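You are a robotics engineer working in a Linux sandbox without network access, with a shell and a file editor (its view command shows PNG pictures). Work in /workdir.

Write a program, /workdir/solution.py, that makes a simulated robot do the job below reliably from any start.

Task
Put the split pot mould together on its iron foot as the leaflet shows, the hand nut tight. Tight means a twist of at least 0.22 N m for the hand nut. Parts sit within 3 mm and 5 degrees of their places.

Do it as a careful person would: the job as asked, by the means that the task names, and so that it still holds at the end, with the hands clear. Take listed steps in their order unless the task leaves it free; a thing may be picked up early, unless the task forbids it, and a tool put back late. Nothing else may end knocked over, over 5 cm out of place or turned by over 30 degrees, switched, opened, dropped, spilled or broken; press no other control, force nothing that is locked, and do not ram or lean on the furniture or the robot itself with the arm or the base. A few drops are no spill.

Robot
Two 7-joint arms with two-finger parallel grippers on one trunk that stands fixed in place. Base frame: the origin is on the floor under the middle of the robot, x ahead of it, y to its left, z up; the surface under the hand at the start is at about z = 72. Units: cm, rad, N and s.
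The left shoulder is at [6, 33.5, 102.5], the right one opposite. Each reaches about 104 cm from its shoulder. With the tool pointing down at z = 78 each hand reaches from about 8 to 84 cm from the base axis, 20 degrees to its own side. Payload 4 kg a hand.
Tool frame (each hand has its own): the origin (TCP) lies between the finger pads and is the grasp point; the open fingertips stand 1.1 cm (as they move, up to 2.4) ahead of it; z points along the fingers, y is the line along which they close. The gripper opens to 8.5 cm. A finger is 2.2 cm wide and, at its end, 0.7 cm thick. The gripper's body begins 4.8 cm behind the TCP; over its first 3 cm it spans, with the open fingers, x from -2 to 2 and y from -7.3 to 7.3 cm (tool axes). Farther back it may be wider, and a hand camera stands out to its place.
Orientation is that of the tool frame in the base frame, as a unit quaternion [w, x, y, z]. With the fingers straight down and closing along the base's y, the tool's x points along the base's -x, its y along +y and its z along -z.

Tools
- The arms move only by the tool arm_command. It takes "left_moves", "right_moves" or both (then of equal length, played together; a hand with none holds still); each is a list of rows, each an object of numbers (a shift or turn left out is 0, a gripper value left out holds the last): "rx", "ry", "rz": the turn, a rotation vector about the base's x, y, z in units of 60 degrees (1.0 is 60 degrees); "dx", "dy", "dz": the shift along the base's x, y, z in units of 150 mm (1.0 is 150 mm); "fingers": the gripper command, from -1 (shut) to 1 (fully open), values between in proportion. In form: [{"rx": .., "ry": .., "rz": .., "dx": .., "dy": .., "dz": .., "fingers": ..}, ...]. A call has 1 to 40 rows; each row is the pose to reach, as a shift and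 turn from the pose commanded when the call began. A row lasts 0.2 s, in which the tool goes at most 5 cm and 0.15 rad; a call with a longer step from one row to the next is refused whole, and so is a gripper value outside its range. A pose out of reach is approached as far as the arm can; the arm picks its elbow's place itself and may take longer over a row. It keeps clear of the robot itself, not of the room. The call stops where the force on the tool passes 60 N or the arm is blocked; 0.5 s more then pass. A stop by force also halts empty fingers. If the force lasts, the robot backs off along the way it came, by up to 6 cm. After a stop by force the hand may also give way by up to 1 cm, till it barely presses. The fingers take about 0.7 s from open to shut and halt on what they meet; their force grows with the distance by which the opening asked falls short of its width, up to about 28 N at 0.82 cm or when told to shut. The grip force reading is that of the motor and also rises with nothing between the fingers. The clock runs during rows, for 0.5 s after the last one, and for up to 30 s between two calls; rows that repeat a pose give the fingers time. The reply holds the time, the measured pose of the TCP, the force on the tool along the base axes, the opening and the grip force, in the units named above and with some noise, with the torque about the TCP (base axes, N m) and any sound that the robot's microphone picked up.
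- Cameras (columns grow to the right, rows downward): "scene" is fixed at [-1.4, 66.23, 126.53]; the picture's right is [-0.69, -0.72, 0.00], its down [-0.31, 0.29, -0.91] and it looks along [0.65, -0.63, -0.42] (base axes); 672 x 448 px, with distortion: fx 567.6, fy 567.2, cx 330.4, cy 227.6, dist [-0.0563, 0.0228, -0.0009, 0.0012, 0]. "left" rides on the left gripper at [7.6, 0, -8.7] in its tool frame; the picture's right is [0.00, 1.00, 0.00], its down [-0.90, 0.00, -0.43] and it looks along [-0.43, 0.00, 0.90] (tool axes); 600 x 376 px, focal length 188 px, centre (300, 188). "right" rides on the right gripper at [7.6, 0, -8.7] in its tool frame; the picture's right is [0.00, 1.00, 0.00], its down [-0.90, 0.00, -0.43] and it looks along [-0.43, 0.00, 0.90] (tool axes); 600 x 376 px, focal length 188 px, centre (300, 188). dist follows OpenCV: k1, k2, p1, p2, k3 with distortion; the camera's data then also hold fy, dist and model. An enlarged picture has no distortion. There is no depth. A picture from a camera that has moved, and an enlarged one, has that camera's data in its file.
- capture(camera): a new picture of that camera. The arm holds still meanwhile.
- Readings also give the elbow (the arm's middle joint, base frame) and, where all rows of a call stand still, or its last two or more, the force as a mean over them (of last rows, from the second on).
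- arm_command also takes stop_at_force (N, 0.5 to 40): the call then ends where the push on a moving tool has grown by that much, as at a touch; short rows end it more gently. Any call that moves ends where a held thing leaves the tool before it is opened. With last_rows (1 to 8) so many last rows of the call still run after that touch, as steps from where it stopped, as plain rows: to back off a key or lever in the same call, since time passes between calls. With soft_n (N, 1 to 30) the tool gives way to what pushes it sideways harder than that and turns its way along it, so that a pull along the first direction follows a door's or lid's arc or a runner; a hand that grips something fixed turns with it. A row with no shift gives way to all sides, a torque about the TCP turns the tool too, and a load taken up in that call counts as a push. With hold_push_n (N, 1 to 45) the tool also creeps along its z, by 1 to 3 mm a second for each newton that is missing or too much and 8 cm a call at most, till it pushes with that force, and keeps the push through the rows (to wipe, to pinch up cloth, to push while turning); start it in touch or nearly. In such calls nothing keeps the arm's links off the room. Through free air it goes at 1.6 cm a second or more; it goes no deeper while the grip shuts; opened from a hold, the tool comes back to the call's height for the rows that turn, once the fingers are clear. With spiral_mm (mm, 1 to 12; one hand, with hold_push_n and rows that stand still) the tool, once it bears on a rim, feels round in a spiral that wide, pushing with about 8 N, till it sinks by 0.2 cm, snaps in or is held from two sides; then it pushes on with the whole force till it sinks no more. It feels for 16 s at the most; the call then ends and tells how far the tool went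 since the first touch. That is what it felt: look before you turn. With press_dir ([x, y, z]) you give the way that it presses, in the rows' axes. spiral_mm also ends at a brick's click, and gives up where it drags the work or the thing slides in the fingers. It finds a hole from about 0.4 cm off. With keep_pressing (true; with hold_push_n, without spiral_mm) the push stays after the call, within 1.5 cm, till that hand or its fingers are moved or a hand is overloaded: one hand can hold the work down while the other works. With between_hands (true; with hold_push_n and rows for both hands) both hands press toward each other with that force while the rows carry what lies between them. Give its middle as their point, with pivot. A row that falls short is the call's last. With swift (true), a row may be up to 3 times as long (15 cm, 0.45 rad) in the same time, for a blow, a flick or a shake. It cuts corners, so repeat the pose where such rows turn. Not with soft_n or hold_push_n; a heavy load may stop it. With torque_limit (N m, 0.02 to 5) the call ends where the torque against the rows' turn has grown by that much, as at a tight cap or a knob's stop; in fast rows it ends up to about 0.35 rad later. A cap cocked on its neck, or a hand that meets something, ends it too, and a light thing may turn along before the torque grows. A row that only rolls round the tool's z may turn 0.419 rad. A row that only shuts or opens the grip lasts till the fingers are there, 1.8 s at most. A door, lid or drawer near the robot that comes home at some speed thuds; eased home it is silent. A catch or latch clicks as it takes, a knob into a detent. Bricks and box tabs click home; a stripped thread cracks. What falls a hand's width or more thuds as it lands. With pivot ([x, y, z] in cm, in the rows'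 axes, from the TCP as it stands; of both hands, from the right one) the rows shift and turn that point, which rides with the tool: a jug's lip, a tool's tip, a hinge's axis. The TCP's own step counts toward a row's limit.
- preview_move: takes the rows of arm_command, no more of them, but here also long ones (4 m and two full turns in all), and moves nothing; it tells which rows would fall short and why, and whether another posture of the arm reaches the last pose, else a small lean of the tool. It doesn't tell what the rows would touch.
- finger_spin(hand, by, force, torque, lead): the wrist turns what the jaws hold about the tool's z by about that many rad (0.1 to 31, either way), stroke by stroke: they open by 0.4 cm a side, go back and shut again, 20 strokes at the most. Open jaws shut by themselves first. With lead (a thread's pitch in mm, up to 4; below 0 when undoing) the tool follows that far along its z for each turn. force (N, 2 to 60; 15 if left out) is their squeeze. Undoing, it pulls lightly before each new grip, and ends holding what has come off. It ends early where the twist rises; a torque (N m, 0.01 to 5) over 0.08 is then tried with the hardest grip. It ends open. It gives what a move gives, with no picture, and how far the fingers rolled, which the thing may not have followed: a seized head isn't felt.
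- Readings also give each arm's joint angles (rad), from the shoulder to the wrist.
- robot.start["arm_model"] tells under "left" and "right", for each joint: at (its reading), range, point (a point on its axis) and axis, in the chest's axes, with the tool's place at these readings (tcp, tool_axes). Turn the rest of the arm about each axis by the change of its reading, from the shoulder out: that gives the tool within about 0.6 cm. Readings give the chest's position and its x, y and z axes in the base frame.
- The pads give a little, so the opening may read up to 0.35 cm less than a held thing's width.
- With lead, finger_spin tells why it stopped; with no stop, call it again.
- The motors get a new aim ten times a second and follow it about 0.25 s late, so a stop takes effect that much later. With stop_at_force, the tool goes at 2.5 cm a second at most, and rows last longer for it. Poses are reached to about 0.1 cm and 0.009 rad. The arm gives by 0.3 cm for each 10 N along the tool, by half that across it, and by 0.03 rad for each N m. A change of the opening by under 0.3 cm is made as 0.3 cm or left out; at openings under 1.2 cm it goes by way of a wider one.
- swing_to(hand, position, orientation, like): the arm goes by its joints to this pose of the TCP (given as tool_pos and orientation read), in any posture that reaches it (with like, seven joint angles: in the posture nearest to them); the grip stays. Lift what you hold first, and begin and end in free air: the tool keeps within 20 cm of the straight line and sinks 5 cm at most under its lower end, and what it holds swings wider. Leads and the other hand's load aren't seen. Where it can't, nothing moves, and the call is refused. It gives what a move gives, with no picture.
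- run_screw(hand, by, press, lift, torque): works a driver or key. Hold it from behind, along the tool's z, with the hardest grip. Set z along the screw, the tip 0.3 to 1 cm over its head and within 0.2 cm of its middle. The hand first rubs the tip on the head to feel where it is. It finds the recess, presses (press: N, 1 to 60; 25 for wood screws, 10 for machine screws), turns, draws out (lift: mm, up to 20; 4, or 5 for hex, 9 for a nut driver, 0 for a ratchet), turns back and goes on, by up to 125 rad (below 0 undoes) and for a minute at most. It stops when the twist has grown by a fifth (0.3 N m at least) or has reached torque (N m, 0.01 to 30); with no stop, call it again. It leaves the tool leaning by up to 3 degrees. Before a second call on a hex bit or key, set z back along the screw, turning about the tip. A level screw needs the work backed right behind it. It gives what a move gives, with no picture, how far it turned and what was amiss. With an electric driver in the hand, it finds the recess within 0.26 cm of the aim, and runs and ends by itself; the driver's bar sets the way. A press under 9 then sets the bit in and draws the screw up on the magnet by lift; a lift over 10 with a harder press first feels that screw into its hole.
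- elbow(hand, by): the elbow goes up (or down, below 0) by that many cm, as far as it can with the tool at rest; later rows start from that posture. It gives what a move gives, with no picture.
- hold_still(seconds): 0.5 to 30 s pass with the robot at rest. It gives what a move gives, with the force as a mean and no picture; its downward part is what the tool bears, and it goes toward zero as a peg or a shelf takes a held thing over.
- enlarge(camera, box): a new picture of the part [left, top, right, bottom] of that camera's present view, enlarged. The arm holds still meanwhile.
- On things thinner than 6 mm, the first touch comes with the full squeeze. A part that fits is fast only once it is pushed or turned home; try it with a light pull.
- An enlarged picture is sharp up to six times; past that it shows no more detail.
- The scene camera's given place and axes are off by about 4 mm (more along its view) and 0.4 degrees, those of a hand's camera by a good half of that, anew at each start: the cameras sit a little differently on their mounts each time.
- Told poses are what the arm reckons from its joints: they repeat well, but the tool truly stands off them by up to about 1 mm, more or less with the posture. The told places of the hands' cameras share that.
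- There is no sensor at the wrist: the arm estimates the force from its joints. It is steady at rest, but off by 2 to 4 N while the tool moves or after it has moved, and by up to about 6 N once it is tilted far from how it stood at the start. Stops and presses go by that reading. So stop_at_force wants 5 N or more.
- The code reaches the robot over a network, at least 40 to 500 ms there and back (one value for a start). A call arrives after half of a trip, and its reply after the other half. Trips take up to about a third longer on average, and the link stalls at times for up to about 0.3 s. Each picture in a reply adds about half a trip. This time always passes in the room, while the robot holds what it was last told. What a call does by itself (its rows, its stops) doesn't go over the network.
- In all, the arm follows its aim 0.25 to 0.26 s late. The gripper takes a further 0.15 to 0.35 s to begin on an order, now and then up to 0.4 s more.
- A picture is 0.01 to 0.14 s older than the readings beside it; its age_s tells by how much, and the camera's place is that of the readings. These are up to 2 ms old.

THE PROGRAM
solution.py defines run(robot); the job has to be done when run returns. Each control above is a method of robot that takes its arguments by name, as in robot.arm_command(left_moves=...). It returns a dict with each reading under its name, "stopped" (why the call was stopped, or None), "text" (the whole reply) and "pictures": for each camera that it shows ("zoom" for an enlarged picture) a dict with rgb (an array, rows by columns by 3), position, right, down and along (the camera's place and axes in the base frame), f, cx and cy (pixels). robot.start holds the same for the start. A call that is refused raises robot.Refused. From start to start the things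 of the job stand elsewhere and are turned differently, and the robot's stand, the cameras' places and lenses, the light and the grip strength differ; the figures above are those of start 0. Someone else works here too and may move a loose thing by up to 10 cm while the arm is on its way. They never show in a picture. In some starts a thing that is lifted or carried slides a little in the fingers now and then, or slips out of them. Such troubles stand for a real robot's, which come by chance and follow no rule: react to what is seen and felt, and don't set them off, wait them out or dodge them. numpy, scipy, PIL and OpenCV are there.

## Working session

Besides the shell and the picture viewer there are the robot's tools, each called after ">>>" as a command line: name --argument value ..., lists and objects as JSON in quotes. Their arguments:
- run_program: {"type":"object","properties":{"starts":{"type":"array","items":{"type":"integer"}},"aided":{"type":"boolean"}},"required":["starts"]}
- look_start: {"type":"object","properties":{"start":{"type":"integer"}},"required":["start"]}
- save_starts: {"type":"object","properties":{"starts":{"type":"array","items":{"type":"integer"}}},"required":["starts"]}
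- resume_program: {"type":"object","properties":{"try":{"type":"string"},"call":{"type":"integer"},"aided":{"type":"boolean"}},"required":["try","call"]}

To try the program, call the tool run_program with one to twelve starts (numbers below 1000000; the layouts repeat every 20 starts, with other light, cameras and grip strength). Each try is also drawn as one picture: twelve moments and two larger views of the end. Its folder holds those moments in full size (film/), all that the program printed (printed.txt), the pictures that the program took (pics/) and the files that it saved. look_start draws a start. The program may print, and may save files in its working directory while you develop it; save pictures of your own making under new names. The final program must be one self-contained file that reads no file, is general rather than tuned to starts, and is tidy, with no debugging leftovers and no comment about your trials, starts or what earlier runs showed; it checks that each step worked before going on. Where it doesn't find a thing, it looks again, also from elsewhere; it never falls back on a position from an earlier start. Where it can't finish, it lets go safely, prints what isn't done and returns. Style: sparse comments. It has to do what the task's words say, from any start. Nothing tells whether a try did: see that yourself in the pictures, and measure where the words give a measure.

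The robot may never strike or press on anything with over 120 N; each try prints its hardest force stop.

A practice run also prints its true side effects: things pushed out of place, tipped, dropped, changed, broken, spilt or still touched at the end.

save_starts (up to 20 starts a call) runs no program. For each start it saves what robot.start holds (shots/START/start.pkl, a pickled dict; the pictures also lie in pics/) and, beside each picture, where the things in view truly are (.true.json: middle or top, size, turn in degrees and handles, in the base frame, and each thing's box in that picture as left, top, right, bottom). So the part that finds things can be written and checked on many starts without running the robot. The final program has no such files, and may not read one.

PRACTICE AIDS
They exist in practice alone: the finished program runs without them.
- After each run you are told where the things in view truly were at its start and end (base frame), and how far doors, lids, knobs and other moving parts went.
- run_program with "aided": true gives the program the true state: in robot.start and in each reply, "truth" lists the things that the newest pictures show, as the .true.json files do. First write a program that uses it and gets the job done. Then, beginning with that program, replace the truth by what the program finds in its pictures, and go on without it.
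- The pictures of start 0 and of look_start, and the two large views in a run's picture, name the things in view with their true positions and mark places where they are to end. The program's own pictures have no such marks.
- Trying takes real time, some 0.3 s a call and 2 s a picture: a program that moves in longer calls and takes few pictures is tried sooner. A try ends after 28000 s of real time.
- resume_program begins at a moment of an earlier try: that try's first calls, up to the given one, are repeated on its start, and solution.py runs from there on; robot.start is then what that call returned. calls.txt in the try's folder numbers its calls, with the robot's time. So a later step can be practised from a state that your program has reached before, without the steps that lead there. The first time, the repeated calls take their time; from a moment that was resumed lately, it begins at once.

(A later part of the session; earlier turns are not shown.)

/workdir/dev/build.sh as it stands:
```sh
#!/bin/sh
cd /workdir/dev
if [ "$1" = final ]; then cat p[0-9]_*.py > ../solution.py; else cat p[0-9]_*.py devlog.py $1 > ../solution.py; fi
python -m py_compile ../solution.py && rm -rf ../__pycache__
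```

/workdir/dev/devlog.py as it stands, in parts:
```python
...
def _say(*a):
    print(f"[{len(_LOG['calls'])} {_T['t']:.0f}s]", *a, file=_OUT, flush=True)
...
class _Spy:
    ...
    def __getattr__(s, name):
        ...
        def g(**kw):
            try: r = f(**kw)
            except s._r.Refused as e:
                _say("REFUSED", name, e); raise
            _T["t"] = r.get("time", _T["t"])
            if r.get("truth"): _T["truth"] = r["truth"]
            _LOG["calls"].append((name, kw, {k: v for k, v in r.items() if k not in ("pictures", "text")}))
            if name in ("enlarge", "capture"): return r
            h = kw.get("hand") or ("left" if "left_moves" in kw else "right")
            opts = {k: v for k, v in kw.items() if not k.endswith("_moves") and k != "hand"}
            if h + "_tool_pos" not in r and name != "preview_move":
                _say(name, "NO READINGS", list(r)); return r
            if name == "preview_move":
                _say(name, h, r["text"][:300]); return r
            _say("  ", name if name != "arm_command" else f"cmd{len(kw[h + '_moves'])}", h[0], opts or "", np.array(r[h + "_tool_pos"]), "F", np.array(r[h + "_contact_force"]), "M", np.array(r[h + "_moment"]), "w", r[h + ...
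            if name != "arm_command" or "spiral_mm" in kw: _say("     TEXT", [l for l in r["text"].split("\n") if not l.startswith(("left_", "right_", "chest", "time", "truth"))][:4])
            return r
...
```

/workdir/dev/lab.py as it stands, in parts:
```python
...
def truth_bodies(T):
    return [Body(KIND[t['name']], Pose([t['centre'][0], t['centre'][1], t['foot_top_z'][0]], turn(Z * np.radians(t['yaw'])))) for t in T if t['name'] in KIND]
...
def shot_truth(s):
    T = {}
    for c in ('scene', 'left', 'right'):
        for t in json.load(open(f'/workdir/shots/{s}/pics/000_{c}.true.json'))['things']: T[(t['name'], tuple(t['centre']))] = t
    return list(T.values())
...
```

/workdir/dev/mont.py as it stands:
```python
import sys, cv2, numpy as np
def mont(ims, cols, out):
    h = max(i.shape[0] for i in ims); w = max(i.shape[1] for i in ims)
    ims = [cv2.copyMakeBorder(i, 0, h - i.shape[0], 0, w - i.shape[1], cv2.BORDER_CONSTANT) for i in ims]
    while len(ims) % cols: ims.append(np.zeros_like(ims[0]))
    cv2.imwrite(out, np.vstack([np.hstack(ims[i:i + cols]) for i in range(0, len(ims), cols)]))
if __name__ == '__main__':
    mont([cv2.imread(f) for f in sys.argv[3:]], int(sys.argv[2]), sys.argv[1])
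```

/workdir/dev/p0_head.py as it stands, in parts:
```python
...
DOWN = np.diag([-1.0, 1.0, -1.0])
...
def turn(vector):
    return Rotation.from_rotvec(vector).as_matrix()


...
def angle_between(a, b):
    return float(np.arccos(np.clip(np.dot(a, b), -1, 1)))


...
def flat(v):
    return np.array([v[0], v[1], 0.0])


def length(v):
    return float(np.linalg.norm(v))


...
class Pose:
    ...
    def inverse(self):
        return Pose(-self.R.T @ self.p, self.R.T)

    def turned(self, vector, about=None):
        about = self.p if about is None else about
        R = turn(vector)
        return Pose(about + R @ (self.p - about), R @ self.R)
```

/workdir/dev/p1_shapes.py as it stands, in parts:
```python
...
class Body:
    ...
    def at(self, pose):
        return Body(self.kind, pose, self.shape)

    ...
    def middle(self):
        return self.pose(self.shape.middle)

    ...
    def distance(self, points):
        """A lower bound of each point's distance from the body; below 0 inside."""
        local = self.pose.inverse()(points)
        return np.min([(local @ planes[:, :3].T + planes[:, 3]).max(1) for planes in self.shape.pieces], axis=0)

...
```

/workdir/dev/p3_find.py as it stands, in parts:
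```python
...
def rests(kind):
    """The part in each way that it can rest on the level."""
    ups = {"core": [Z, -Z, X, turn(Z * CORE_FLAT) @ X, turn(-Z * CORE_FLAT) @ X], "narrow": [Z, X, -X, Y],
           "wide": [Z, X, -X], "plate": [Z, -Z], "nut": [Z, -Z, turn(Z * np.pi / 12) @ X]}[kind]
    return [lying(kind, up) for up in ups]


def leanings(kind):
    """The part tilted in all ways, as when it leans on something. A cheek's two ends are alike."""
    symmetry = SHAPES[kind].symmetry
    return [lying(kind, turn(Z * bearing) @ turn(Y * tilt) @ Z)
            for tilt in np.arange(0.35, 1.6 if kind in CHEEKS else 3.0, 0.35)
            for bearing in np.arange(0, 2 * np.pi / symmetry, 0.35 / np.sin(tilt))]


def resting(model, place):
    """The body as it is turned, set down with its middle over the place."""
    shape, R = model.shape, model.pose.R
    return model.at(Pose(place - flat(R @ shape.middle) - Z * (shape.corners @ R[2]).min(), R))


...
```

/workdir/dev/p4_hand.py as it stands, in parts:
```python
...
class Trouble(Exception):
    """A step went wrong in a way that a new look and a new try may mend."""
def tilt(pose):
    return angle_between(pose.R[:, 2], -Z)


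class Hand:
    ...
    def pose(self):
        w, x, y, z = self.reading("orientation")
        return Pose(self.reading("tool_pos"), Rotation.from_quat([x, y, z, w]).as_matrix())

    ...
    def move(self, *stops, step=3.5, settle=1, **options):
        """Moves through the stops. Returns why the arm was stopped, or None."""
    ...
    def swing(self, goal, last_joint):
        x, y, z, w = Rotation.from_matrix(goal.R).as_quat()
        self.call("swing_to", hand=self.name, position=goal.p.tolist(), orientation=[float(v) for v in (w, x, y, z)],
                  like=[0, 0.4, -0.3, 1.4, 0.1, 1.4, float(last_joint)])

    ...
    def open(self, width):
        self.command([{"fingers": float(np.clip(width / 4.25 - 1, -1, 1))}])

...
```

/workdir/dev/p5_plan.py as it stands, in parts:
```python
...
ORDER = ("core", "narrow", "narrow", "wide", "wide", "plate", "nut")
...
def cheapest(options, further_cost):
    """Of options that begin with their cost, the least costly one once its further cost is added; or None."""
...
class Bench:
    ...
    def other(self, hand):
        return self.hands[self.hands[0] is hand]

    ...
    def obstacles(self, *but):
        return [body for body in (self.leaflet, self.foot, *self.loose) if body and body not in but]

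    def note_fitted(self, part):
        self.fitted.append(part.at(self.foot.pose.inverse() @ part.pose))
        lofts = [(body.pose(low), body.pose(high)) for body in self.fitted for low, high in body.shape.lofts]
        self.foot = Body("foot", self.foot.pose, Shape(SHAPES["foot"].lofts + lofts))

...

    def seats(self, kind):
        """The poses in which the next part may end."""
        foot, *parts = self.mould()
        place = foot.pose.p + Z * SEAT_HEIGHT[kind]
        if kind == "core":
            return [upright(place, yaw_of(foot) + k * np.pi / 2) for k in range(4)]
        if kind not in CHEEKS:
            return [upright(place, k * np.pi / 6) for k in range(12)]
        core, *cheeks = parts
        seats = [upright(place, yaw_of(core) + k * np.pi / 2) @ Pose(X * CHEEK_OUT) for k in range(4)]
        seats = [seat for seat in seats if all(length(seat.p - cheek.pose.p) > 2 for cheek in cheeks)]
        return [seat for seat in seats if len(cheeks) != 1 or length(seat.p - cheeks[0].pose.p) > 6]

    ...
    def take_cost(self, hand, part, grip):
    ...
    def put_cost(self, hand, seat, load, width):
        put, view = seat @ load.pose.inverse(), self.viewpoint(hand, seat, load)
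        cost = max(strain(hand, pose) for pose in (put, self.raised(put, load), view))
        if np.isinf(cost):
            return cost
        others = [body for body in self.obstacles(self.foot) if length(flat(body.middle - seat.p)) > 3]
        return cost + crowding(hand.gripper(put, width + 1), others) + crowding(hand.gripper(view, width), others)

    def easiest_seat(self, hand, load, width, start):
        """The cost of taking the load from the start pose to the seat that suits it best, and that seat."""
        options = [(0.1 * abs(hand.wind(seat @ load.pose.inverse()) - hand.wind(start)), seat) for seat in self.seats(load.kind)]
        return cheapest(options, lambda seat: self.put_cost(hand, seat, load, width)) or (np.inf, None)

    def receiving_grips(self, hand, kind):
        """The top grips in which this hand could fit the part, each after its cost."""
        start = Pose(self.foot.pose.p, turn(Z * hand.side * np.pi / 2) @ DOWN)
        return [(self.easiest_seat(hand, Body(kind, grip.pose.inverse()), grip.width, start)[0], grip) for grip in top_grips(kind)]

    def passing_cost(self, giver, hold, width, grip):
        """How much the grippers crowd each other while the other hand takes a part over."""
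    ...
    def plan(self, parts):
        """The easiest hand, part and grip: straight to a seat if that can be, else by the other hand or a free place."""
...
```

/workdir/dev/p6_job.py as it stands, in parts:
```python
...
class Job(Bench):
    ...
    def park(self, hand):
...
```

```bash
            self.travel(hand, self.free_pose_near(hand, Pose(centre - aside * R[:, 0] + Z * height, R @ turn(Y * pitch))))
            views.append(hand.look(body.corners, margin))
        return views

    def calibrate(self, hand):
        """Learns how the hand's camera sits, and the bench's height, from looks at the foot all round."""
        views, others = self.look_round(hand, self.foot, CALIBRATION_VIEWS, 1.0), self.obstacles(self.foot)
        foot, _ = search(self.foot, views, Z, [0] if self.fitted else turns(self.foot, 0.12), 1.2, 0.3, others)
        before = hand.mount.copy()
        foot, _ = fit(foot, views, np.array([3, 3, 0.15, 0.002, 0.002, 1]), others, (0.8, 0.6, 0.4, 0.3, 0.2, 0.12, 0.08, 0.06), True)
        if min(fit(foot, [view], RESTING / 100, others, (0.08,))[1] for view in views) < 0.5:
            hand.mount[:] = before
            raise Trouble("the iron foot isn't where it was seen")
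        hand.calibrated = True
        self.loose = [part.at(part.pose + Z * (foot.pose.p[2] - self.table)) for part in self.loose]
        self.foot, self.table = foot.at(upright(foot.pose.p, yaw_of(foot))), foot.pose.p[2]

    def survey(self):
        """Finds the foot and the loose parts, from further places if the first don't show them."""
        views = []
        for places in SURVEYS:
            for hand in self.hands:
                self.take_turn(hand)
                for x, y in places[hand.name]:
                    self.travel(hand, Pose([x, y, self.table + 32], DOWN))
                    views.append(hand.picture(hand.frame[[0, 1, 0, 1]] * [0.18, 0, 0.82, 0.64]))
            if self.leaflet is None:
                scene = self.robot.enlarge(camera="scene", box=[0, 0, *self.robot.start["pictures"]["scene"]["rgb"].shape[1::-1]])
                self.leaflet = find_leaflet(views + [View(scene["pictures"]["zoom"], np.zeros(6))], self.table)
            found = self.find_foot(views)
            if found and self.find_parts(views):
                return
        if not found:
            raise Trouble("the iron foot can't be seen")

    def find_foot(self, views):
        if not self.fitted:
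            feet = find("foot", views, self.table, [self.leaflet] if self.leaflet else [])
            self.foot = feet[0] if feet else self.foot
            return bool(feet)
        others = self.obstacles(self.foot)
        for angles, reach, step in (([0], 0.6, 0.3), (turns(self.foot, 0.17), 14, 0.5)):
            foot, _ = search(self.foot, views, Z, angles, reach, step, others)
            foot, _ = fit(foot, views, RESTING, others, reaches=(0.5, 0.3))
            if search(foot, views, Z, [0], 0.4, 0.2, others)[1] > 0.35:
                self.foot = foot
                return True
        return False

    def find_parts(self, views):
        """Keeps the parts that still stand where they did and looks for the rest. Tells whether all are found."""
        self.loose = [part for part in self.loose if search(part, views, Z, [0], 0.6, 0.2, self.obstacles(part))[1] > 0.35]
        if not self.homes:
            for kind in dict.fromkeys(self.missing()):
                self.loose += find(kind, views, self.table, self.obstacles(), self.missing().count(kind))
            self.homes = [part.middle for part in self.loose]
        for kind in self.missing():
            for suspect in self.suspects(kind, views):
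                part = self.inspect(suspect)
                if part:
                    self.loose.append(part)
                    break
        return not self.missing()

    def suspects(self, kind, views):
        """Where a part that fell or was moved seems to be: at its seat, on the bench or on the mould."""
        known, centre = self.obstacles(), self.foot.pose.p
        seats = self.seats(kind) if kind == ORDER[len(self.fitted)] else []
        seats = {tuple(seat.p.round()): seat.p + Z * (THREAD_START / 2 if kind == "nut" else 0) for seat in seats}
        levels = (DISC_TOP, CORE_TOP) if self.fitted else (DISC_TOP,)
        spots = [centre + Z * level + turn(Z * k * np.pi / 3) @ X * 3.6 for level in levels for k in range(6)]
        for models, places, reach, least in (([Body(kind, Pose())], seats.values(), 0.6, 0.3),
                                             (rests(kind), free_peaks(kind, views, self.table, known)[:6], 3.0, 0.1),
                                             (rests(kind), spots, 2.4, 0.1)):
            seen = sorted(sightings(models, places, views, self.table, known, reach), key=second, reverse=True)
            yield from (body for body, score in seen[:2] if score > least)

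    def inspect(self, suspect):
        """The part as it truly lies, seen closely from several sides; or None."""
        hands = [hand for hand in self.hands if not hand.load]
        hand = min(hands, key=lambda hand: abs(suspect.middle[1] - hand.shoulder[1]) + 20 * (not hand.calibrated))
        self.take_turn(hand)
        if not hand.calibrated:
            self.calibrate(hand)
        views = self.look_round(hand, suspect, CLOSE_VIEWS, 2.5)
        place = flat(suspect.middle) + Z * suspect.corners[:, 2].min()
        return identify(suspect.kind, place, views, self.table, self.obstacles())

    def measure(self, hand, body, anchor, others, reach=1.5, angles=(0,)):
        """The body, shifted and turned on the level till its anchor point lies as a close picture shows it."""
        view = hand.look(body.corners, reach / 2 + 0.3)
        seen, _ = search(body, [view], Z, angles, reach, 0.2, others)
        seen, support = fit(seen, [view], STANDING, others)
        if support < 0.55:
            raise Trouble(f"the {NAMES[body.kind]} isn't where it was seen")
        spin = wrap(spin_between(body.pose.R, seen.pose.R), 2 * np.pi / (body.shape.symmetry if body.lean < 0.1 else 1))
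        point = body.pose(anchor)
        return body.at(body.pose.turned(Z * spin, point) + flat(seen.pose(anchor) - point))

    def check_load(self, hand):
        """Sees how the part now sits in the fingers."""
        for steps, reach in ((3, 0.8), (14, 2.4)):
            view = hand.look(hand.held.corners, 0.75 * reach, at_load=True)
            part, _ = search(hand.held, [view], hand.pose.R[:, 1], np.arange(-steps, steps + 1) * 0.05, reach, 0.16)
            part, support = fit(part, [view], IN_HAND, reaches=(0.2, 0.12, 0.08, 0.05, 0.04))
            if support > (0.7 if steps == 3 else 0.55):
                hand.load = part.at(hand.pose.inverse() @ part.pose)
                return
        raise Trouble(f"the {NAMES[part.kind]} doesn't sit in the fingers as it should")

    # ---- picking up

    def pick(self, kind):
        """Takes hold of a part of this kind, first of one that lies on the mould. Returns the hand."""
        for _ in range(6):
            parts = [part for part in self.loose if part.kind == kind]
            if not parts:
                raise Trouble(f"no {NAMES[kind]} can be seen")
            hand, part, grip = self.plan([part for part in parts if length(flat(part.middle - self.foot.pose.p)) < 7.5] or parts)
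            unready = [each for each in ([hand] if grip.from_top else self.hands) if not each.calibrated]
            self.take_turn(unready[0] if unready else hand)
            if unready:
                self.calibrate(unready[0])
                continue
            self.travel(hand, self.raised(part.pose @ grip.pose, None))
            self.loose.remove(part)
            seen = self.measure(hand, part, grip.centre, self.obstacles(), angles=turns(part, 0.12) if part.lean < 0.1 else [0])
            if abs(spin_between(part.pose.R, seen.pose.R)) < 0.3 and np.isfinite(self.take_cost(hand, seen, grip)):
                self.grasp(hand, seen, grip)
                hand.rest = seen.pose.R
                return hand
            self.loose.append(seen)
        raise Trouble(f"the {NAMES[kind]} can't be picked up")

    def grasp(self, hand, part, grip):
        take = part.pose @ grip.pose
        over = take @ Pose(Z * (take.inverse()(part.corners)[:, 2].min() - 3.2))
        hand.open(grip.opening)
        if hand.move(over) or hand.move(take, step=0.5, stop_at_force=8):
            raise Trouble(f"the fingers met something beside the {NAMES[part.kind]}")
        hand.open(0)
        if abs(hand.width - grip.width + 0.15) > 0.45:
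            hand.open(grip.opening)
            raise Trouble(f"the fingers didn't close on the {NAMES[part.kind]}")
        hand.load, hand.grip = part.at(hand.pose.inverse() @ part.pose), grip

    def lift(self, hand):
        hand.move(hand.aim + Z, step=0.5, settle=0)
        self.travel(hand, self.raised(hand.aim, hand.load))
        self.check_load(hand)

    def release(self, hand):
        hand.load = None
        hand.open(hand.width + 0.9)
        hand.move(self.raised(hand.aim, None), step=1.5)

    def carry(self, hand, *poses, **options):
        """Moves the held part through the poses."""
        return hand.move(*[pose @ hand.load.pose.inverse() for pose in poses], **options)

    def set_down(self, hand):
        self.take_turn(hand)
        part = self.free_place(hand)
        self.travel(hand, (part.pose + Z * 3) @ hand.load.pose.inverse())
        self.carry(hand, part.pose + -Z, step=0.4, settle=0, stop_at_force=6)
        self.release(hand)
        self.loose.append(part)

    def pass_over(self, giver):
        """Gives a part that is held from the side or from below to the other hand, which takes it by its top."""
        taker, kind = self.other(giver), giver.load.kind
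        grips = self.receiving_grips(taker, kind)

        def passing(grip):
            return self.passing_cost(giver, giver.load.pose.inverse(), giver.width, grip)

        best = cheapest(grips, passing)
        if best is None:
            raise Trouble(f"the other hand can't take the {NAMES[kind]} over")
        hold, grip = giver.load.pose.inverse(), best[1]
        half = angle_between(hold.R[:, 2], grip.pose.R[:, 2]) / 2
        aims = [[0, -hand.side * np.sin(half), -np.cos(half)] for hand in (giver, taker)]
        R = Rotation.align_vectors([*aims, Z], [hold.R[:, 2], grip.pose.R[:, 2], grip.pose.R[:, 0]], [1, 1, 0.01])[0].as_matrix()
        meeting = Pose([48, 0, self.table + 35] - R @ giver.load.shape.middle, R)
        poses = {giver: meeting @ hold, taker: meeting @ grip.pose @ Pose(-Z * 7)}
        for hand in poses:
            self.park(hand)
        for hand, pose in poses.items():
            hand.swing(pose + Y * 16 * hand.side, 0)
            hand.meeting = True
        for hand, pose in poses.items():
            hand.go(pose)
        self.check_load(giver)
        if np.isinf(passing(grip)):
            raise Trouble(f"the {NAMES[kind]} slid in the fingers")
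        self.grasp(taker, giver.held, grip)
        taker.rest, giver.load = np.eye(3), None
        giver.open(giver.width + 0.8)
        self.park(giver)
        self.park(taker)
        self.check_load(taker)
        return taker

    # ---- putting on

    def sight(self, hand, seat):
        """Looks at the mould from above. Returns the seat as it truly stands."""
        kind = hand.load.kind
        self.travel(hand, self.viewpoint(hand, seat, hand.load))
        before = self.foot
        angles = np.arange(-2, 3) * 0.05 if self.fitted else turns(before, 0.1)
        self.foot = self.measure(hand, before, Z * POST_TOP, self.obstacles(before), angles=angles)
        seat = self.foot.pose @ before.pose.inverse() @ seat
        if kind == "core":
            return seat
        mould = self.mould()
        base = mould.pop(-1 if kind == "nut" else 1)
        seen = self.measure(hand, base, Z * base.shape.corners[:, 2].max(), mould, reach=0.2)
        return seen.pose @ base.pose.inverse() @ seat

    def insert(self, hand, seat):
        """Lowers the held part onto its seat. Tells whether it went down."""
        kind = hand.load.kind
        out = seat.R[:, 0] * 0.25 * (kind in CHEEKS)
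        entry = {"core": POST_TOP, "plate": STUD_TOP, "nut": STUD_TOP}.get(kind, CORE_TOP) - SEAT_HEIGHT[kind]
        self.carry(hand, seat + Z * (self.table + STUD_TOP + 0.8 - seat.p[2]) + out)
        self.check_load(hand)
        # A cheek comes down just outside its place and moves in along the dovetail's taper.
        way = [seat + Z * (entry + 0.4) + out, seat + Z * (entry - 0.3) + out, seat + Z * (entry - 0.9)]
        end, margin = 0.0, 0.7
        if kind == "wide":
            # The inner finger stops on the core, and the cheek slides the rest of the way.
            end = self.table + CORE_TOP - (seat @ hand.load.pose.inverse())(Z * fingertip(hand.width))[2]
        if kind == "nut":
            way, end, margin = way[:1], THREAD_START, 0.27

        def sticks():
            return hand.held.pose.p[2] - seat.p[2] > end + margin

        self.carry(hand, *way, seat + Z * (end - 0.7 * margin), step=0.3, settle=0, stop_at_force=7)
        if sticks():
            hand.command([{}, {}], spiral_mm=4, hold_push_n=10, press_dir=[0, 0, -1])
        return not sticks()

    def put_on(self, hand):
        """Takes the held part to the mould. Returns the hand that then holds it and its seat."""
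        kind = hand.load.kind
        self.lift(hand)
        if not hand.grip.from_top:
            hand = self.pass_over(hand)
        for _ in range(2):
            seat = self.easiest_seat(hand, hand.load, hand.width, hand.aim)[1]
            if seat is None:
                raise Trouble(f"the {NAMES[kind]} can't be fitted as it is held")
            seat = self.sight(hand, seat)
            if self.insert(hand, seat):
                return hand, seat
        raise Trouble(f"the {NAMES[kind]} sticks above its seat")

    def screw(self, hand, seat):
        """Runs the nut down its stud and tightens it."""
        def spin(by, torque):
            stopped = hand.call("finger_spin", hand=hand.name, by=by, force=15, torque=torque, lead=PITCH_MM)["stopped"]
            if stopped and "twist" not in stopped:
                raise Trouble(f"the hand nut can't be turned: {stopped}")
            return bool(stopped)

        seated = seat.p[2] + hand.pose.p[2] - hand.held.pose.p[2]
        hand.load = None
        if not any(spin(12.5, RUN_DOWN_TWIST) and hand.pose.p[2] < seated + 0.4 for _ in range(5)):
            raise Trouble("the hand nut doesn't run down")
        if not spin(1.2, FINAL_TWIST):
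            raise Trouble("the hand nut doesn't get tight")

    def confirm(self, hand, part):
        view, mould = hand.look(part.corners, 0.4), self.mould()
        seen, _ = search(part, [view], Z, turns(part, 0.1) if part.kind == "nut" else [0], 0.2, 0.2, mould)
        seen, support = fit(seen, [view], ON_SEAT, mould)
        if support < 0.65 or abs(seen.pose.p[2] - part.pose.p[2]) > 0.28:
            raise Trouble(f"the {NAMES[part.kind]} isn't seen on its seat")
        self.note_fitted(part)

    def add(self, kind):
        for part in self.loose:
            if part.kind == kind != "nut" and self.seat_under(part, 0.25):
                self.loose.remove(part)
                return self.note_fitted(Body(kind, self.seat_under(part, 0.25)))
        hand = self.pick(kind)
        seat = self.seat_under(hand.held, THREAD_START + 0.3) if kind == "nut" else None
        if seat:
            hand.move(hand.aim + -0.2 * Z, stop_at_force=5)
        else:
            hand, seat = self.put_on(hand)
            if kind == "nut" and (length(hand.load.pose.p[:2]) > 0.25 or tilt(hand.pose) > 0.06):
                # The wrist turns about its own axis, so the nut needs a new grip in the middle.
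                self.loose.append(Body(kind, seat + Z * THREAD_START))
                return self.release(hand)
        if kind == "nut":
            self.screw(hand, seat)
        self.release(hand)
        self.confirm(hand, Body(kind, seat))

    # ---- the whole

    def part_hands(self):
        for hand in sorted(self.hands, key=lambda hand: hand.load is not None):
            if hand.meeting:
                self.park(hand)

    def empty_hands(self):
        for hand in self.hands:
            if hand.load:
                self.set_down(hand)

    def assemble(self):
        """Fits the parts in order, with a fresh look at the bench after each trouble. Returns the last one if it gives up."""
        troubles = [0] * len(ORDER)
        while True:
            try:
                self.part_hands()
                self.survey()
                self.empty_hands()
                while len(self.fitted) < len(ORDER):
                    self.add(ORDER[len(self.fitted)])
                return None
            except (Trouble, self.robot.Refused) as trouble:
                troubles[len(self.fitted)] += 1
                if troubles[len(self.fitted)] > 6:
                    return trouble

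    def leave(self):
        for step in (self.part_hands, self.empty_hands, *[partial(self.park, hand) for hand in self.hands]):
            try:
                step()
            except (Trouble, self.robot.Refused) as trouble:
                print("While leaving:", trouble)


def run(robot):
    job = Job(robot)
    trouble = job.assemble()
    job.leave()
    if trouble:
        print(f"Not fitted: {', '.join(NAMES[kind] for kind in ORDER[len(job.fitted):])} ({trouble}).")
    else:
        print("The mould is together and the hand nut is tight.")
E
sed -i 's/^import cv2$/from functools import partial\n\nimport cv2/' p0_head.py
python - <<'E'
s=open('/workdir/dev/devlog.py').read()
s=s.replace("def _pic(self, box):\n    v = _pic0(self, box)","def _pic(self, box, at_load=False):\n    v = _pic0(self, box, at_load)")
s=s.replace("truth=_T[\"truth\"], call=","load=None if v.load is None else (v.load.kind, v.load.pose.p, v.load.pose.R, None), truth=_T[\"truth\"], call=")
i,j=s.index("def _plan_text"),s.index("_run0 = run")
s=s[:i]+'''def _plan_text(j, r, *a):
    h, p, g = r
    return f"{h.name} {_show(p)} top {g.from_top} centre {g.centre} z {g.pose.R[:, 2]} y {g.pose.R[:, 1]} tilt {tilt(p.pose @ g.pose):.2f} wind {h.wind(p.pose @ g.pose):.2f} slack {h.slack(p.pose @ g.pose):.1f}"
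_trace("survey", lambda j, r, *a: "\\n      ".join(_show(b) for b in j.obstacles()))
_trace("calibrate", lambda j, r, h: f"mount {h.mount[:3].round(3).tolist()} {(h.mount[3:] * 1000).round(1).tolist()} table {j.table:.2f}")
_trace("plan", _plan_text)
_trace("check_load", lambda j, r, h, *a: f"load {h.load.pose.p.round(3).tolist()} axis {h.load.pose.R[:, 2].round(3).tolist()} x {h.load.pose.R[:, 0].round(3).tolist()}")
_trace("sight", lambda j, r, *a: f"seat {r.p.round(3).tolist()} {np.degrees(heading(r.R[:,0])):.2f}")
_trace("insert", lambda j, r, h, s: f"{r} left {h.held.pose.p[2] - s.p[2]:.2f}")
_trace("inspect", lambda j, r, b: f"suspect {_show(b)} -> {r and _show(r) + ' up ' + str(r.pose.R[2]) + _true(r)}")
for _n in ("add", "grasp", "release", "screw", "pass_over", "set_down", "leave"): _trace(_n)
_sight0 = sightings
def sightings(*a):
    for b, s in _sight0(*a):
        if _sys._getframe(1).f_code.co_name != "find": _say(f"sighting {_show(b)} {s:.2f}")
        yield b, s
_search0 = search
def search(*a, **k):
    b, s = _search0(*a, **k)
    if _sys._getframe(1).f_code.co_name in ("find_foot", "find_parts") or _sys._getframe(2).f_code.co_name == "find_parts" and _sys._getframe(1).f_code.co_name == "<listcomp>": _say(f"search {_show(b)} {s:.2f}")
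    return b, s
'''+s[j:]
open('/workdir/dev/devlog.py','w').write(s)
s=open('/workdir/dev/lab.py').read()
s=s.replace("    v.tool = Pose(*e['tool'])","    v.load = unpack(e['load']) if e.get('load') else None\n    v.tool = Pose(*e['tool'])")
open('/workdir/dev/lab.py','w').write(s)
E
./build.sh; python -m pyflakes ../solution.py 2>/dev/null | head; cat /tmp/t7.py | head -40
```

```text
exec(open('/workdir/dev/lab.py').read())
class Fake:
    def __init__(s,st): s.start=st
def leaf(T):
    tl=[t for t in T if t['name']=='leaflet']
    if not tl: return None
    R=turn(Z*np.radians(tl[0]['yaw']+90)); return Body('leaflet',Pose(np.array([*tl[0]['centre'][:2],72])-R[:,0]*9.65,R))
if __name__=='__main__':
  for s in range(20):
    st=pickle.load(open(f'/workdir/shots/{s}/start.pkl','rb')); T=shot_truth(s); B=truth_bodies(T)
    j=Job(Fake(st)); j.leaflet=leaf(T); j.foot=[b for b in B if b.kind=='foot'][0]; j.loose=[b for b in B if b.kind!='foot']
    out=[]; t0=time.time()
    for kind in ORDER:
        parts=[p for p in j.loose if p.kind==kind]
        r=j.plan(parts,j.hands)
        if r is None:
            out.append(kind+' NONE'); j.loose.remove(parts[0]); j.note_fitted(Body(kind,j.seats(kind)[0])); continue
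        h,p,g,seat=r; 
        out.append(f"{kind[:2]} {h.name[0]} t{g.tilt:.2f} c{j.take_cost(h,p,g):.1f}+{j.put_cost(h,seat,p.at(g.pose.inverse()),g.width):.1f}")
        h.calibrated=True
        j.loose.remove(p); j.note_fitted(Body(kind,seat))
    print(s,j.leaflet is not None,*out,f'{time.time()-t0:.1f}s',sep=' | ',flush=True)
```

```bash
cd /workdir/dev; python - <<'E'
def sub(f, a, b):
    s = open(f).read(); assert s.count(a) == 1, (f, a); open(f, 'w').write(s.replace(a, b))
sub('p5_plan.py', "others = [body for body in self.obstacles(self.foot) if length(flat(body.middle - seat.p)) > 3]", "others = self.obstacles(self.foot, *self.on_mould(load.kind))")
sub('p5_plan.py', "    def seats(self, kind):", '''    def on_mould(self, kind):
        """The loose parts of this kind that lie on the mould or against it."""
        return [part for part in self.loose if part.kind == kind and length(flat(part.middle - self.foot.pose.p)) < 8.5]

    def seats(self, kind):''')
sub('p6_job.py', "self.plan([part for part in parts if length(flat(part.middle - self.foot.pose.p)) < 7.5] or parts)", "self.plan(self.on_mould(kind) or parts)")
E
cat > /tmp/t8.py <<'E'
exec(open('/workdir/dev/lab.py').read())
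class Fake:
    def __init__(s,st): s.start=st
def leaf(T):
    tl=[t for t in T if t['name']=='leaflet']
    if not tl: return None
    R=turn(Z*np.radians(tl[0]['yaw']+90)); return Body('leaflet',Pose(np.array([*tl[0]['centre'][:2],72])-R[:,0]*9.65,R))
def mk(s):
    st=pickle.load(open(f'/workdir/shots/{s}/start.pkl','rb')); T=shot_truth(s); B=truth_bodies(T)
    j=Job(Fake(st)); j.leaflet=leaf(T); j.foot=[b for b in B if b.kind=='foot'][0]; j.loose=[b for b in B if b.kind!='foot']; j.homes=[b.middle for b in j.loose]
    return j
E
cat > /tmp/t9.py <<'E'
exec(open('/tmp/t8.py').read())
for s in range(20):
    j=mk(s); out=[]; t0=time.time()
    for kind in ORDER:
        parts=[p for p in j.loose if p.kind==kind]
        h,p,g=j.plan(parts)
        c,seat=j.easiest_seat(h,p.at(g.pose.inverse()),g.width,p.pose@g.pose)
        out.append(f"{kind[:2]} {h.name[0]}{'' if g.from_top else ' SIDE'} t{tilt(p.pose@g.pose):.2f} {j.take_cost(h,p,g):.1f}+{c:.1f}")
        h.calibrated=True
        j.loose.remove(p); j.note_fitted(Body(kind,seat))
    print(s,*out,f'{time.time()-t0:.1f}s',sep=' | ',flush=True)
E
python /tmp/t9.py
```

```text
0 | co r t0.00 1.5+0.1 | na r t0.00 0.3+0.1 | na l t0.00 1.6+0.2 | wi l t0.00 0.5+0.2 | wi r t0.00 2.8+0.1 | pl l t0.00 0.3+0.0 | nu l t0.00 0.2+0.0 | 2.9s
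1 | co r t0.00 1.3+0.0 | na r t0.00 0.3+0.0 | na r t0.00 0.5+0.2 | wi r t0.00 0.6+0.1 | wi l t0.00 1.2+0.3 | pl l t0.00 0.5+0.0 | nu l t0.00 0.4+0.0 | 4.5s
2 | co r t0.00 1.4+0.0 | na r t0.00 0.4+0.0 | na r t0.00 0.4+0.1 | wi l t0.00 1.1+0.1 | wi l t0.00 0.4+0.7 | pl l t0.00 0.3+0.0 | nu l t0.00 0.2+0.0 | 3.8s
3 | co r t0.00 1.3+0.0 | na r t0.00 0.3+0.1 | na r t0.25 1.5+1.0 | wi l t0.00 1.3+0.0 | wi l t0.00 0.6+0.2 | pl l t0.00 0.4+0.0 | nu l t0.00 0.2+0.0 | 3.8s
4 | co r t0.00 1.5+0.1 | na r t0.00 0.4+0.0 | na r t0.00 0.7+0.3 | wi r t0.00 1.0+0.0 | wi l t0.00 1.1+0.0 | pl l t0.00 0.4+0.0 | nu l t0.00 0.1+0.0 | 2.9s
5 | co r t0.00 1.6+0.1 | na r t0.00 0.5+0.1 | na r t0.00 0.5+0.6 | wi l t0.00 1.1+0.2 | wi l t0.00 0.4+0.1 | pl l t0.00 0.2+0.0 | nu l t0.00 0.1+0.0 | 3.9s
6 | co r t0.25 2.3+1.1 | na l t0.00 1.8+0.1 | na r t0.25 2.0+2.7 | wi l t0.00 0.1+0.1 | wi l t0.00 3.2+0.2 | pl l t0.00 0.3+0.0 | nu l t0.00 0.1+0.0 | 3.9s
7 | co r t0.00 1.8+0.1 | na r t0.00 0.4+0.0 | na r t0.00 0.7+1.3 | wi l t0.00 1.1+0.3 | wi l t0.25 1.3+1.1 | pl l t0.00 0.2+0.0 | nu r t0.00 0.7+0.0 | 3.2s
8 | co r t0.00 1.1+0.1 | na r t0.00 0.3+0.1 | na r t0.00 0.4+0.1 | wi r t0.00 0.6+0.1 | wi l t0.00 1.3+0.7 | pl l t0.00 0.4+0.0 | nu l t0.00 0.4+0.0 | 3.3s
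9 | co r t0.00 1.5+0.1 | na r t0.00 0.1+0.0 | na r t0.00 0.1+0.1 | wi r t0.00 0.8+0.1 | wi l t0.00 1.3+0.0 | pl l t0.00 0.6+0.0 | nu l t0.00 0.3+0.0 | 2.9s
10 | co l t0.00 1.3+0.1 | na l t0.00 0.7+0.1 | na r t0.25 5.4+2.1 | wi l t0.00 0.1+0.1 | wi l t0.00 0.2+1.3 | pl l t0.00 0.1+0.0 | nu l t0.00 0.0+0.0 | 2.4s
11 | co r t0.00 1.2+0.0 | na r t0.00 0.8+0.0 | na l t0.00 1.6+0.3 | wi l t0.00 0.5+0.0 | wi l t0.25 1.2+1.1 | pl l t0.00 0.4+0.1 | nu r t0.00 0.5+0.0 | 3.9s
12 | co r t0.00 1.5+0.0 | na r t0.00 0.1+0.1 | na r t0.00 0.3+0.3 | wi r t0.00 1.0+0.0 | wi l t0.00 1.5+0.2 | pl l t0.00 0.5+0.0 | nu r t0.00 1.3+0.0 | 5.2s
13 | co r t0.00 1.4+0.1 | na r t0.00 0.3+0.1 | na r t0.00 0.6+0.0 | wi l t0.00 1.2+0.1 | wi l t0.00 0.4+0.1 | pl l t0.00 0.3+0.0 | nu l t0.00 0.5+0.0 | 4.1s
14 | co r t0.00 1.4+0.0 | na r t0.00 0.4+0.0 | na r t0.00 2.1+0.0 | wi l t0.00 1.2+0.2 | wi l t0.25 1.3+2.3 | pl l t0.00 0.6+0.0 | nu l t0.00 0.2+0.0 | 2.9s
15 | co r t0.00 1.2+0.1 | na r t0.00 0.3+0.0 | na r t0.00 0.4+1.6 | wi r t0.00 0.9+0.0 | wi l t0.00 1.2+0.8 | pl l t0.00 0.4+0.0 | nu r t0.00 0.7+0.0 | 4.9s
16 | co l t0.00 1.2+0.1 | na l t0.00 0.7+0.1 | na l t0.00 4.1+0.1 | wi l t0.00 0.0+0.1 | wi l t0.00 0.3+0.2 | pl l t0.00 0.3+0.0 | nu l t0.00 0.0+0.0 | 2.5s
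17 | co r t0.00 1.4+0.0 | na r t0.00 0.2+0.0 | na r t0.00 0.7+0.3 | wi r t0.00 0.8+0.2 | wi l t0.00 1.1+0.0 | pl l t0.00 0.4+0.0 | nu l t0.00 0.3+0.0 | 3.8s
18 | co l t0.00 1.6+0.0 | na r t0.00 1.1+0.1 | na r t0.00 0.4+0.0 | wi l t0.00 0.3+0.1 | wi l t0.00 0.5+0.2 | pl l t0.00 0.5+0.0 | nu l t0.00 0.3+0.0 | 3.0s
19 | co l t0.00 1.5+0.0 | na l t0.00 1.0+0.0 | na r t0.00 1.2+0.1 | wi l t0.00 0.1+0.1 | wi l t0.00 0.4+0.2 | pl l t0.00 0.3+0.0 | nu l t0.00 0.1+0.0 | 2.7s
```

```bash
cat > /tmp/t10.py <<'E'
exec(open('/tmp/t8.py').read())
rng=np.random.default_rng(1)
for s in (0,4,9,13):
    j=mk(s)
    for h in j.hands: h.calibrated=True
    for n,kind in enumerate(ORDER):
        p0=[p for p in j.loose if p.kind==kind][0]
        if n in (0,1,3,5,6):
          out=[]
          for m in rests(kind)[1:]+[leanings(kind)[rng.integers(len(leanings(kind)))]]:
            for _ in range(50):
                p=resting(m.at(Pose(R=turn(Z*rng.uniform(0,6.28))@m.pose.R)),flat(p0.middle)+Z*72+flat(rng.normal(0,3,3)))
                if min(min(o.distance(p.corners).min(),p.distance(o.corners).min()) for o in j.obstacles(p0))>0.1 and p.middle[0]>31: break
            j.loose[j.loose.index(p0)]=p; t0=time.time()
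            try:
                h,_,g=j.plan([p])
                b=cheapest(j.receiving_grips(j.other(h),kind),lambda t:j.passing_cost(h,g.pose,g.width,t))
                out.append(f"up{np.round(m.pose.R[2],1)} {h.name[0]}{'T' if g.from_top else ''} t{tilt(p.pose@g.pose):.2f} {j.take_cost(h,p,g):.1f} "+(f"pass {b[0]:.1f} th{np.degrees(angle_between(g.pose.R[:,2],b[1].pose.R[:,2])):.0f}" if b else 'NOPASS')+f" {time.time()-t0:.0f}s")
            except Trouble as e: out.append(f"up{np.round(m.pose.R[2],1)} NONE {p.middle.round()}")
            j.loose[j.loose.index(p)]=p0
          print(s,kind,*out,sep=' | ',flush=True)
        j.loose.remove(p0); j.note_fitted(Body(kind,j.seats(kind)[0]))
E
timeout 570 python /tmp/t10.py
```

```text
0 | core | up[ 0.  0. -1.] r t0.00 0.4 pass 0.0 th180 1s | up[1. 0. 0.] r t0.00 1.0 pass 0.8 th90 0s | up[ 0.9  0.5 -0. ] r t0.26 5.6 pass 1.9 th87 0s | up[ 0.9 -0.5 -0. ] r t0.00 1.0 pass 0.1 th90 0s | up[0.1 1.  0.2] r t0.23 1.4 pass 0.0 th90 0s
0 | narrow | up[1. 0. 0.] l t0.00 0.8 pass 0.0 th90 1s | up[-1.  0.  0.] NONE [66.  6. 74.] | up[0. 1. 0.] l t0.26 1.5 pass 1.6 th75 1s | up[-0.9 -0.1  0.5] l t0.07 7.3 pass 2.6 th74 0s
0 | wide | up[1. 0. 0.] r t0.00 0.6 pass 1.3 th90 1s | up[-1.  0.  0.] r t0.00 1.1 pass 1.3 th90 1s | up[-0.8 -0.4  0.5] r t0.52 2.6 pass 0.2 th90 0s
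0 | plate | up[ 0.  0. -1.] l t0.00 0.4 pass 0.0 th180 2s | up[ 0.6  0.  -0.8] l t0.09 0.7 pass 0.0 th135 0s
0 | nut | up[ 0.  0. -1.] l t0.00 0.3 pass 0.2 th180 2s | up[1.  0.3 0. ] l t0.00 0.2 pass 0.9 th90 0s | up[ 0.6  0.  -0.8] l t0.20 0.9 pass 0.9 th135 0s
4 | core | up[ 0.  0. -1.] r t0.00 0.6 pass 0.0 th180 1s | up[1. 0. 0.] r t0.00 0.5 pass 0.0 th90 0s | up[ 0.9  0.5 -0. ] r t0.26 4.3 pass 1.9 th87 0s | up[ 0.9 -0.5 -0. ] NONE [34. -3. 74.] | up[0.3 0.6 0.8] lT t0.49 3.0 NOPASS 0s
4 | narrow | up[1. 0. 0.] r t0.00 0.4 pass 0.0 th90 1s | up[-1.  0.  0.] r t0.00 0.3 pass 0.0 th90 0s | up[0. 1. 0.] r t0.00 0.3 pass 0.3 th90 0s | up[-0.2  1.   0.2] r t0.27 1.5 pass 0.3 th90 0s
4 | wide | up[1. 0. 0.] l t0.00 0.4 pass 1.3 th90 1s | up[-1.  0.  0.] l t0.00 0.2 pass 1.4 th90 0s | up[ 0.3 -0.1  0.9] lT t0.35 1.7 NOPASS 0s
4 | plate | up[ 0.  0. -1.] l t0.00 0.3 pass 0.0 th180 2s | up[ 0.6  0.  -0.8] l t0.09 0.8 pass 0.0 th135 0s
4 | nut | up[ 0.  0. -1.] l t0.00 0.3 pass 0.2 th180 0s | up[1.  0.3 0. ] l t0.00 0.2 pass 0.9 th90 0s | up[ 1.   0.  -0.2] l t0.27 1.2 pass 0.9 th105 0s
9 | core | up[ 0.  0. -1.] r t0.00 0.5 pass 0.1 th180 1s | up[1. 0. 0.] r t0.00 0.5 pass 0.1 th90 0s | up[ 0.9  0.5 -0. ] r t0.00 0.6 pass 0.2 th90 0s | up[ 0.9 -0.5 -0. ] r t0.00 0.4 pass 0.2 th90 0s | up[ 0.3  0.8 -0.5] r t0.16 1.1 pass 0.1 th120 0s
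9 | narrow | up[1. 0. 0.] r t0.00 1.2 pass 0.1 th90 1s | up[-1.  0.  0.] r t0.00 0.7 pass 0.1 th90 0s | up[0. 1. 0.] r t0.00 0.0 pass 1.5 th90 0s | up[0.9 0.  0.5] r t0.00 0.1 pass 2.9 th74 0s
9 | wide | up[1. 0. 0.] l t0.00 0.9 pass 1.3 th90 1s | up[-1.  0.  0.] l t0.00 0.6 pass 1.3 th90 0s | up[0.3 0.  0.9] lT t0.35 2.0 NOPASS 0s
9 | plate | up[ 0.  0. -1.] l t0.00 0.6 pass 0.0 th180 2s | up[ 0.3  0.  -0.9] r t0.08 1.0 pass 0.0 th165 1s
9 | nut | up[ 0.  0. -1.] l t0.00 0.3 pass 0.2 th180 1s | up[1.  0.3 0. ] l t0.00 0.4 pass 0.9 th90 0s | up[0.6 0.  0.8] l t0.20 1.1 NOPASS 0s
13 | core | up[ 0.  0. -1.] r t0.00 0.3 pass 0.0 th180 1s | up[1. 0. 0.] r t0.00 0.4 pass 0.0 th90 0s | up[ 0.9  0.5 -0. ] r t0.00 3.0 pass 0.1 th90 0s | up[ 0.9 -0.5 -0. ] r t0.00 0.3 pass 0.1 th90 0s | up[0.6 0.  0.8] rT t0.45 2.1 NOPASS 0s
13 | narrow | up[1. 0. 0.] r t0.00 0.6 pass 0.0 th90 1s | up[-1.  0.  0.] r t0.00 0.7 pass 0.0 th90 0s | up[0. 1. 0.] r t0.00 0.6 pass 0.3 th90 1s | up[-0.4 -0.9  0.2] r t0.48 2.5 pass 1.5 th90 0s
13 | wide | up[1. 0. 0.] l t0.00 2.9 pass 1.3 th90 1s | up[-1.  0.  0.] l t0.00 0.7 pass 1.3 th90 0s | up[ 0.3 -1.   0.2] l t0.17 1.1 pass 0.1 th90 0s
13 | plate | up[ 0.  0. -1.] l t0.00 0.3 pass 0.0 th180 2s | up[0.6 0.  0.8] rT t0.45 2.9 NOPASS 0s
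13 | nut | up[ 0.  0. -1.] l t0.00 0.5 pass 0.2 th180 2s | up[1.  0.3 0. ] l t0.00 0.5 pass 0.9 th90 0s | up[0.3 0.  0.9] lT t0.35 1.9 NOPASS 0s
```

```bash
cd /workdir/dev; cat > sab.py <<'E'

_SAB = dict(kinds=None, rng=None)
_lift0 = Job.lift
def _lift(self, hand):
    _lift0(self, hand)
    if _SAB["rng"] is None:
        _SAB["rng"] = np.random.default_rng(int(abs(sum(self.robot.start["left_tool_pos"])) * 100) + _SEED)
        _SAB["kinds"] = set(_KINDS)
    rng, kind = _SAB["rng"], hand.load.kind
    if kind not in _SAB["kinds"]: return
    _SAB["kinds"].discard(kind)
    _say("SABOTAGE", kind)
    if kind in ("plate", "nut"):
        R = turn(-X * hand.side * rng.uniform(1.62, 1.8)) @ DOWN
        self.park(hand)
        hand.swing(Pose([46, 20 * hand.side, 106], R), 0); hand.meeting = True
        hand.move(hand.aim + -Z * 13)
        hand.load = None; hand.open(6)
        hand.move(hand.aim + Z * 13)
    else:
        a = rng.uniform(0, 6.28); axis = np.array([np.cos(a), np.sin(a), 0])
        goal = hand.aim.turned(axis * rng.uniform(0.45, 0.65)) + -Z * 3.5
        hand.move(goal)
        hand.load = None; hand.open(8.5)
    robot_wait = self.robot.hold_still(seconds=2)
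    raise Trouble("dropped on purpose")
Job.lift = _lift
_SEED, _KINDS = 0, ("core", "narrow", "wide", "plate", "nut")
E
sed -i 's/            h = kw.get("hand") or/            if name == "hold_still": return r\n            h = kw.get("hand") or/' devlog.py; ./build.sh sab.py
```

```text
(no output)
```

>>> run_program --starts '[4,9]' --aided true

```text
start 4: the program ran to its end; ended at 239 s after 107 calls; force stops 0; side effects: pm core is still touched; picture: runs/016_start4/film.png
truly, at the start (base frame, cm): iron mould foot middle [45.5, -2.5, 77.8], turned -12.0 degrees; dovetailed core middle [32.4, -6.7, 75.5], turned 30.0 degrees; wide mould cheek middle [49.0, 15.8, 75.5], turned 112.0 degrees; wide mould cheek middle [35.4, 36.4, 75.5], turned -42.0 degrees; narrow mould cheek middle [33.5, -15.1, 75.5], turned 8.0 degrees; narrow mould cheek middle [34.0, 1.0, 75.5], turned -33.0 degrees; clamp plate middle [35.2, 14.6, 72.8], turned 106.0 degrees; hand nut middle [58.6, 26.4, 72.8], turned -72.0 degrees; trigger of the sprayer middle [61.2, -35.1, 89.1], turned to -0.0 degrees (shut 0.0, open 20.0); spray head of the water sprayer middle [60.8, -37.3, 83.1], turned -100.0 degrees; water sprayer middle [60.5, -39.0, 79.8], turned -100.0 degrees; small bristle brush middle [62.0, -25.0, 73.7], turned 105.0 degrees; blank plywood tag middle [43.0, 39.0, 72.1], turned -90.0 degrees; leaflet middle [75.3, 21.0, 85.3], turned -89.0 degrees
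truly, at the end (base frame, cm): iron mould foot middle [45.5, -2.5, 77.8], turned -12.0 degrees; dovetailed core middle [47.9, 24.5, 134.4], turned 0.0 degrees; wide mould cheek middle [49.0, 15.8, 75.5], turned 112.0 degrees; wide mould cheek middle [35.4, 36.4, 75.5], turned -42.0 degrees; narrow mould cheek middle [33.5, -15.1, 75.5], turned 8.0 degrees; narrow mould cheek middle [34.0, 1.0, 75.5], turned -33.0 degrees; clamp plate middle [35.2, 14.6, 72.8], turned 106.0 degrees; hand nut middle [58.6, 26.4, 72.8], turned -72.0 degrees; spray head of the water sprayer middle [60.8, -37.3, 83.1], turned -100.0 degrees; trigger of the sprayer middle [61.2, -35.1, 89.1], turned to -0.0 degrees (shut 0.0, open 20.0); water sprayer middle [60.5, -39.0, 79.8], turned -100.0 degrees; small bristle brush middle [62.0, -25.0, 73.7], turned 105.0 degrees
truly, parts that move: trigger of the sprayer turns from 0 (shut) to 20 (open) degrees: -0 at the start, -0 to -0 on the way, -0 at the end
While leaving: it found no way there; nothing moved
While leaving: it found no way there; nothing moved
While leaving: it found no way there; nothing moved
Not fitted: core, narrow cheek, narrow cheek, wide cheek, wide cheek, clamp plate, hand nut (it found no way there; nothing moved).

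start 9: the program ran to its end; ended at 1232 s after 422 calls; force stops 0; side effects: none; picture: runs/016_start9/film.png
truly, at the start (base frame, cm): iron mould foot middle [49.3, -11.8, 77.8], turned -142.0 degrees; dovetailed core middle [35.6, -6.8, 75.5], turned 9.0 degrees; wide mould cheek middle [48.2, 6.7, 75.5], turned -103.0 degrees; wide mould cheek middle [54.2, 17.6, 75.5], turned 148.0 degrees; narrow mould cheek middle [37.6, -28.5, 75.5], turned 177.0 degrees; narrow mould cheek middle [44.5, -26.5, 75.5], turned -46.0 degrees; clamp plate middle [36.1, 3.9, 72.8], turned -100.0 degrees; hand nut middle [34.2, 17.8, 72.8], turned -161.0 degrees; trigger of the sprayer middle [61.2, -50.1, 89.1], turned to -0.0 degrees (shut 0.0, open 20.0); spray head of the water sprayer middle [60.8, -52.3, 83.1], turned -100.0 degrees; small bristle brush middle [62.0, -40.0, 73.7], turned 105.0 degrees; water sprayer middle [60.5, -54.0, 79.8], turned -100.0 degrees; blank plywood tag middle [43.0, 24.0, 72.1], turned -90.0 degrees; sanding block middle [67.0, -24.0, 73.5], turned 80.0 degrees; leaflet middle [74.3, 6.2, 85.3], turned -94.0 degrees
truly, at the end (base frame, cm): iron mould foot middle [49.3, -11.8, 77.8], turned -142.0 degrees; dovetailed core middle [49.3, -11.7, 77.1], turned 37.0 degrees; wide mould cheek middle [46.6, -13.7, 77.1], turned -144.0 degrees; wide mould cheek middle [52.1, -9.7, 77.1], turned 37.0 degrees; narrow mould cheek middle [47.3, -9.0, 77.1], turned 127.0 degrees; narrow mould cheek middle [51.4, -14.5, 77.1], turned -53.0 degrees; clamp plate middle [49.3, -11.7, 81.4], turned -42.0 degrees; hand nut middle [49.3, -11.8, 83.1], turned -151.0 degrees; spray head of the water sprayer middle [60.8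, -52.3, 83.1], turned -100.0 degrees; trigger of the sprayer middle [61.2, -50.1, 89.1], turned to -0.0 degrees (shut 0.0, open 20.0); rubber stamp middle [39.0, 39.0, 75.9], turned 90.0 degrees; water sprayer middle [60.5, -54.0, 79.8], turned -100.0 degrees; ink pad middle [43.0, 52.0, 72.8], turned -90.0 degrees; small bristle brush middle [62.0, -40.0, 73.7], turned 105.0 degrees; blank plywood tag middle [43.0, 24.0, 72.1], turned -90.0 degrees; kitchen scale tare button middle [36.4, 74.5, 73.9], slid to -0.0 (shut 0.0, open 0.2)
truly, parts that move: trigger of the sprayer turns from 0 (shut) to 20 (open) degrees: -0 at the start, -0 to -0 on the way, -0 at the end; kitchen scale tare button slides from 0 (shut) to 2 (open) mm: -0 at the start, -0 to -0 on the way, -0 at the end
The mould is together and the hand nut is tight.
```

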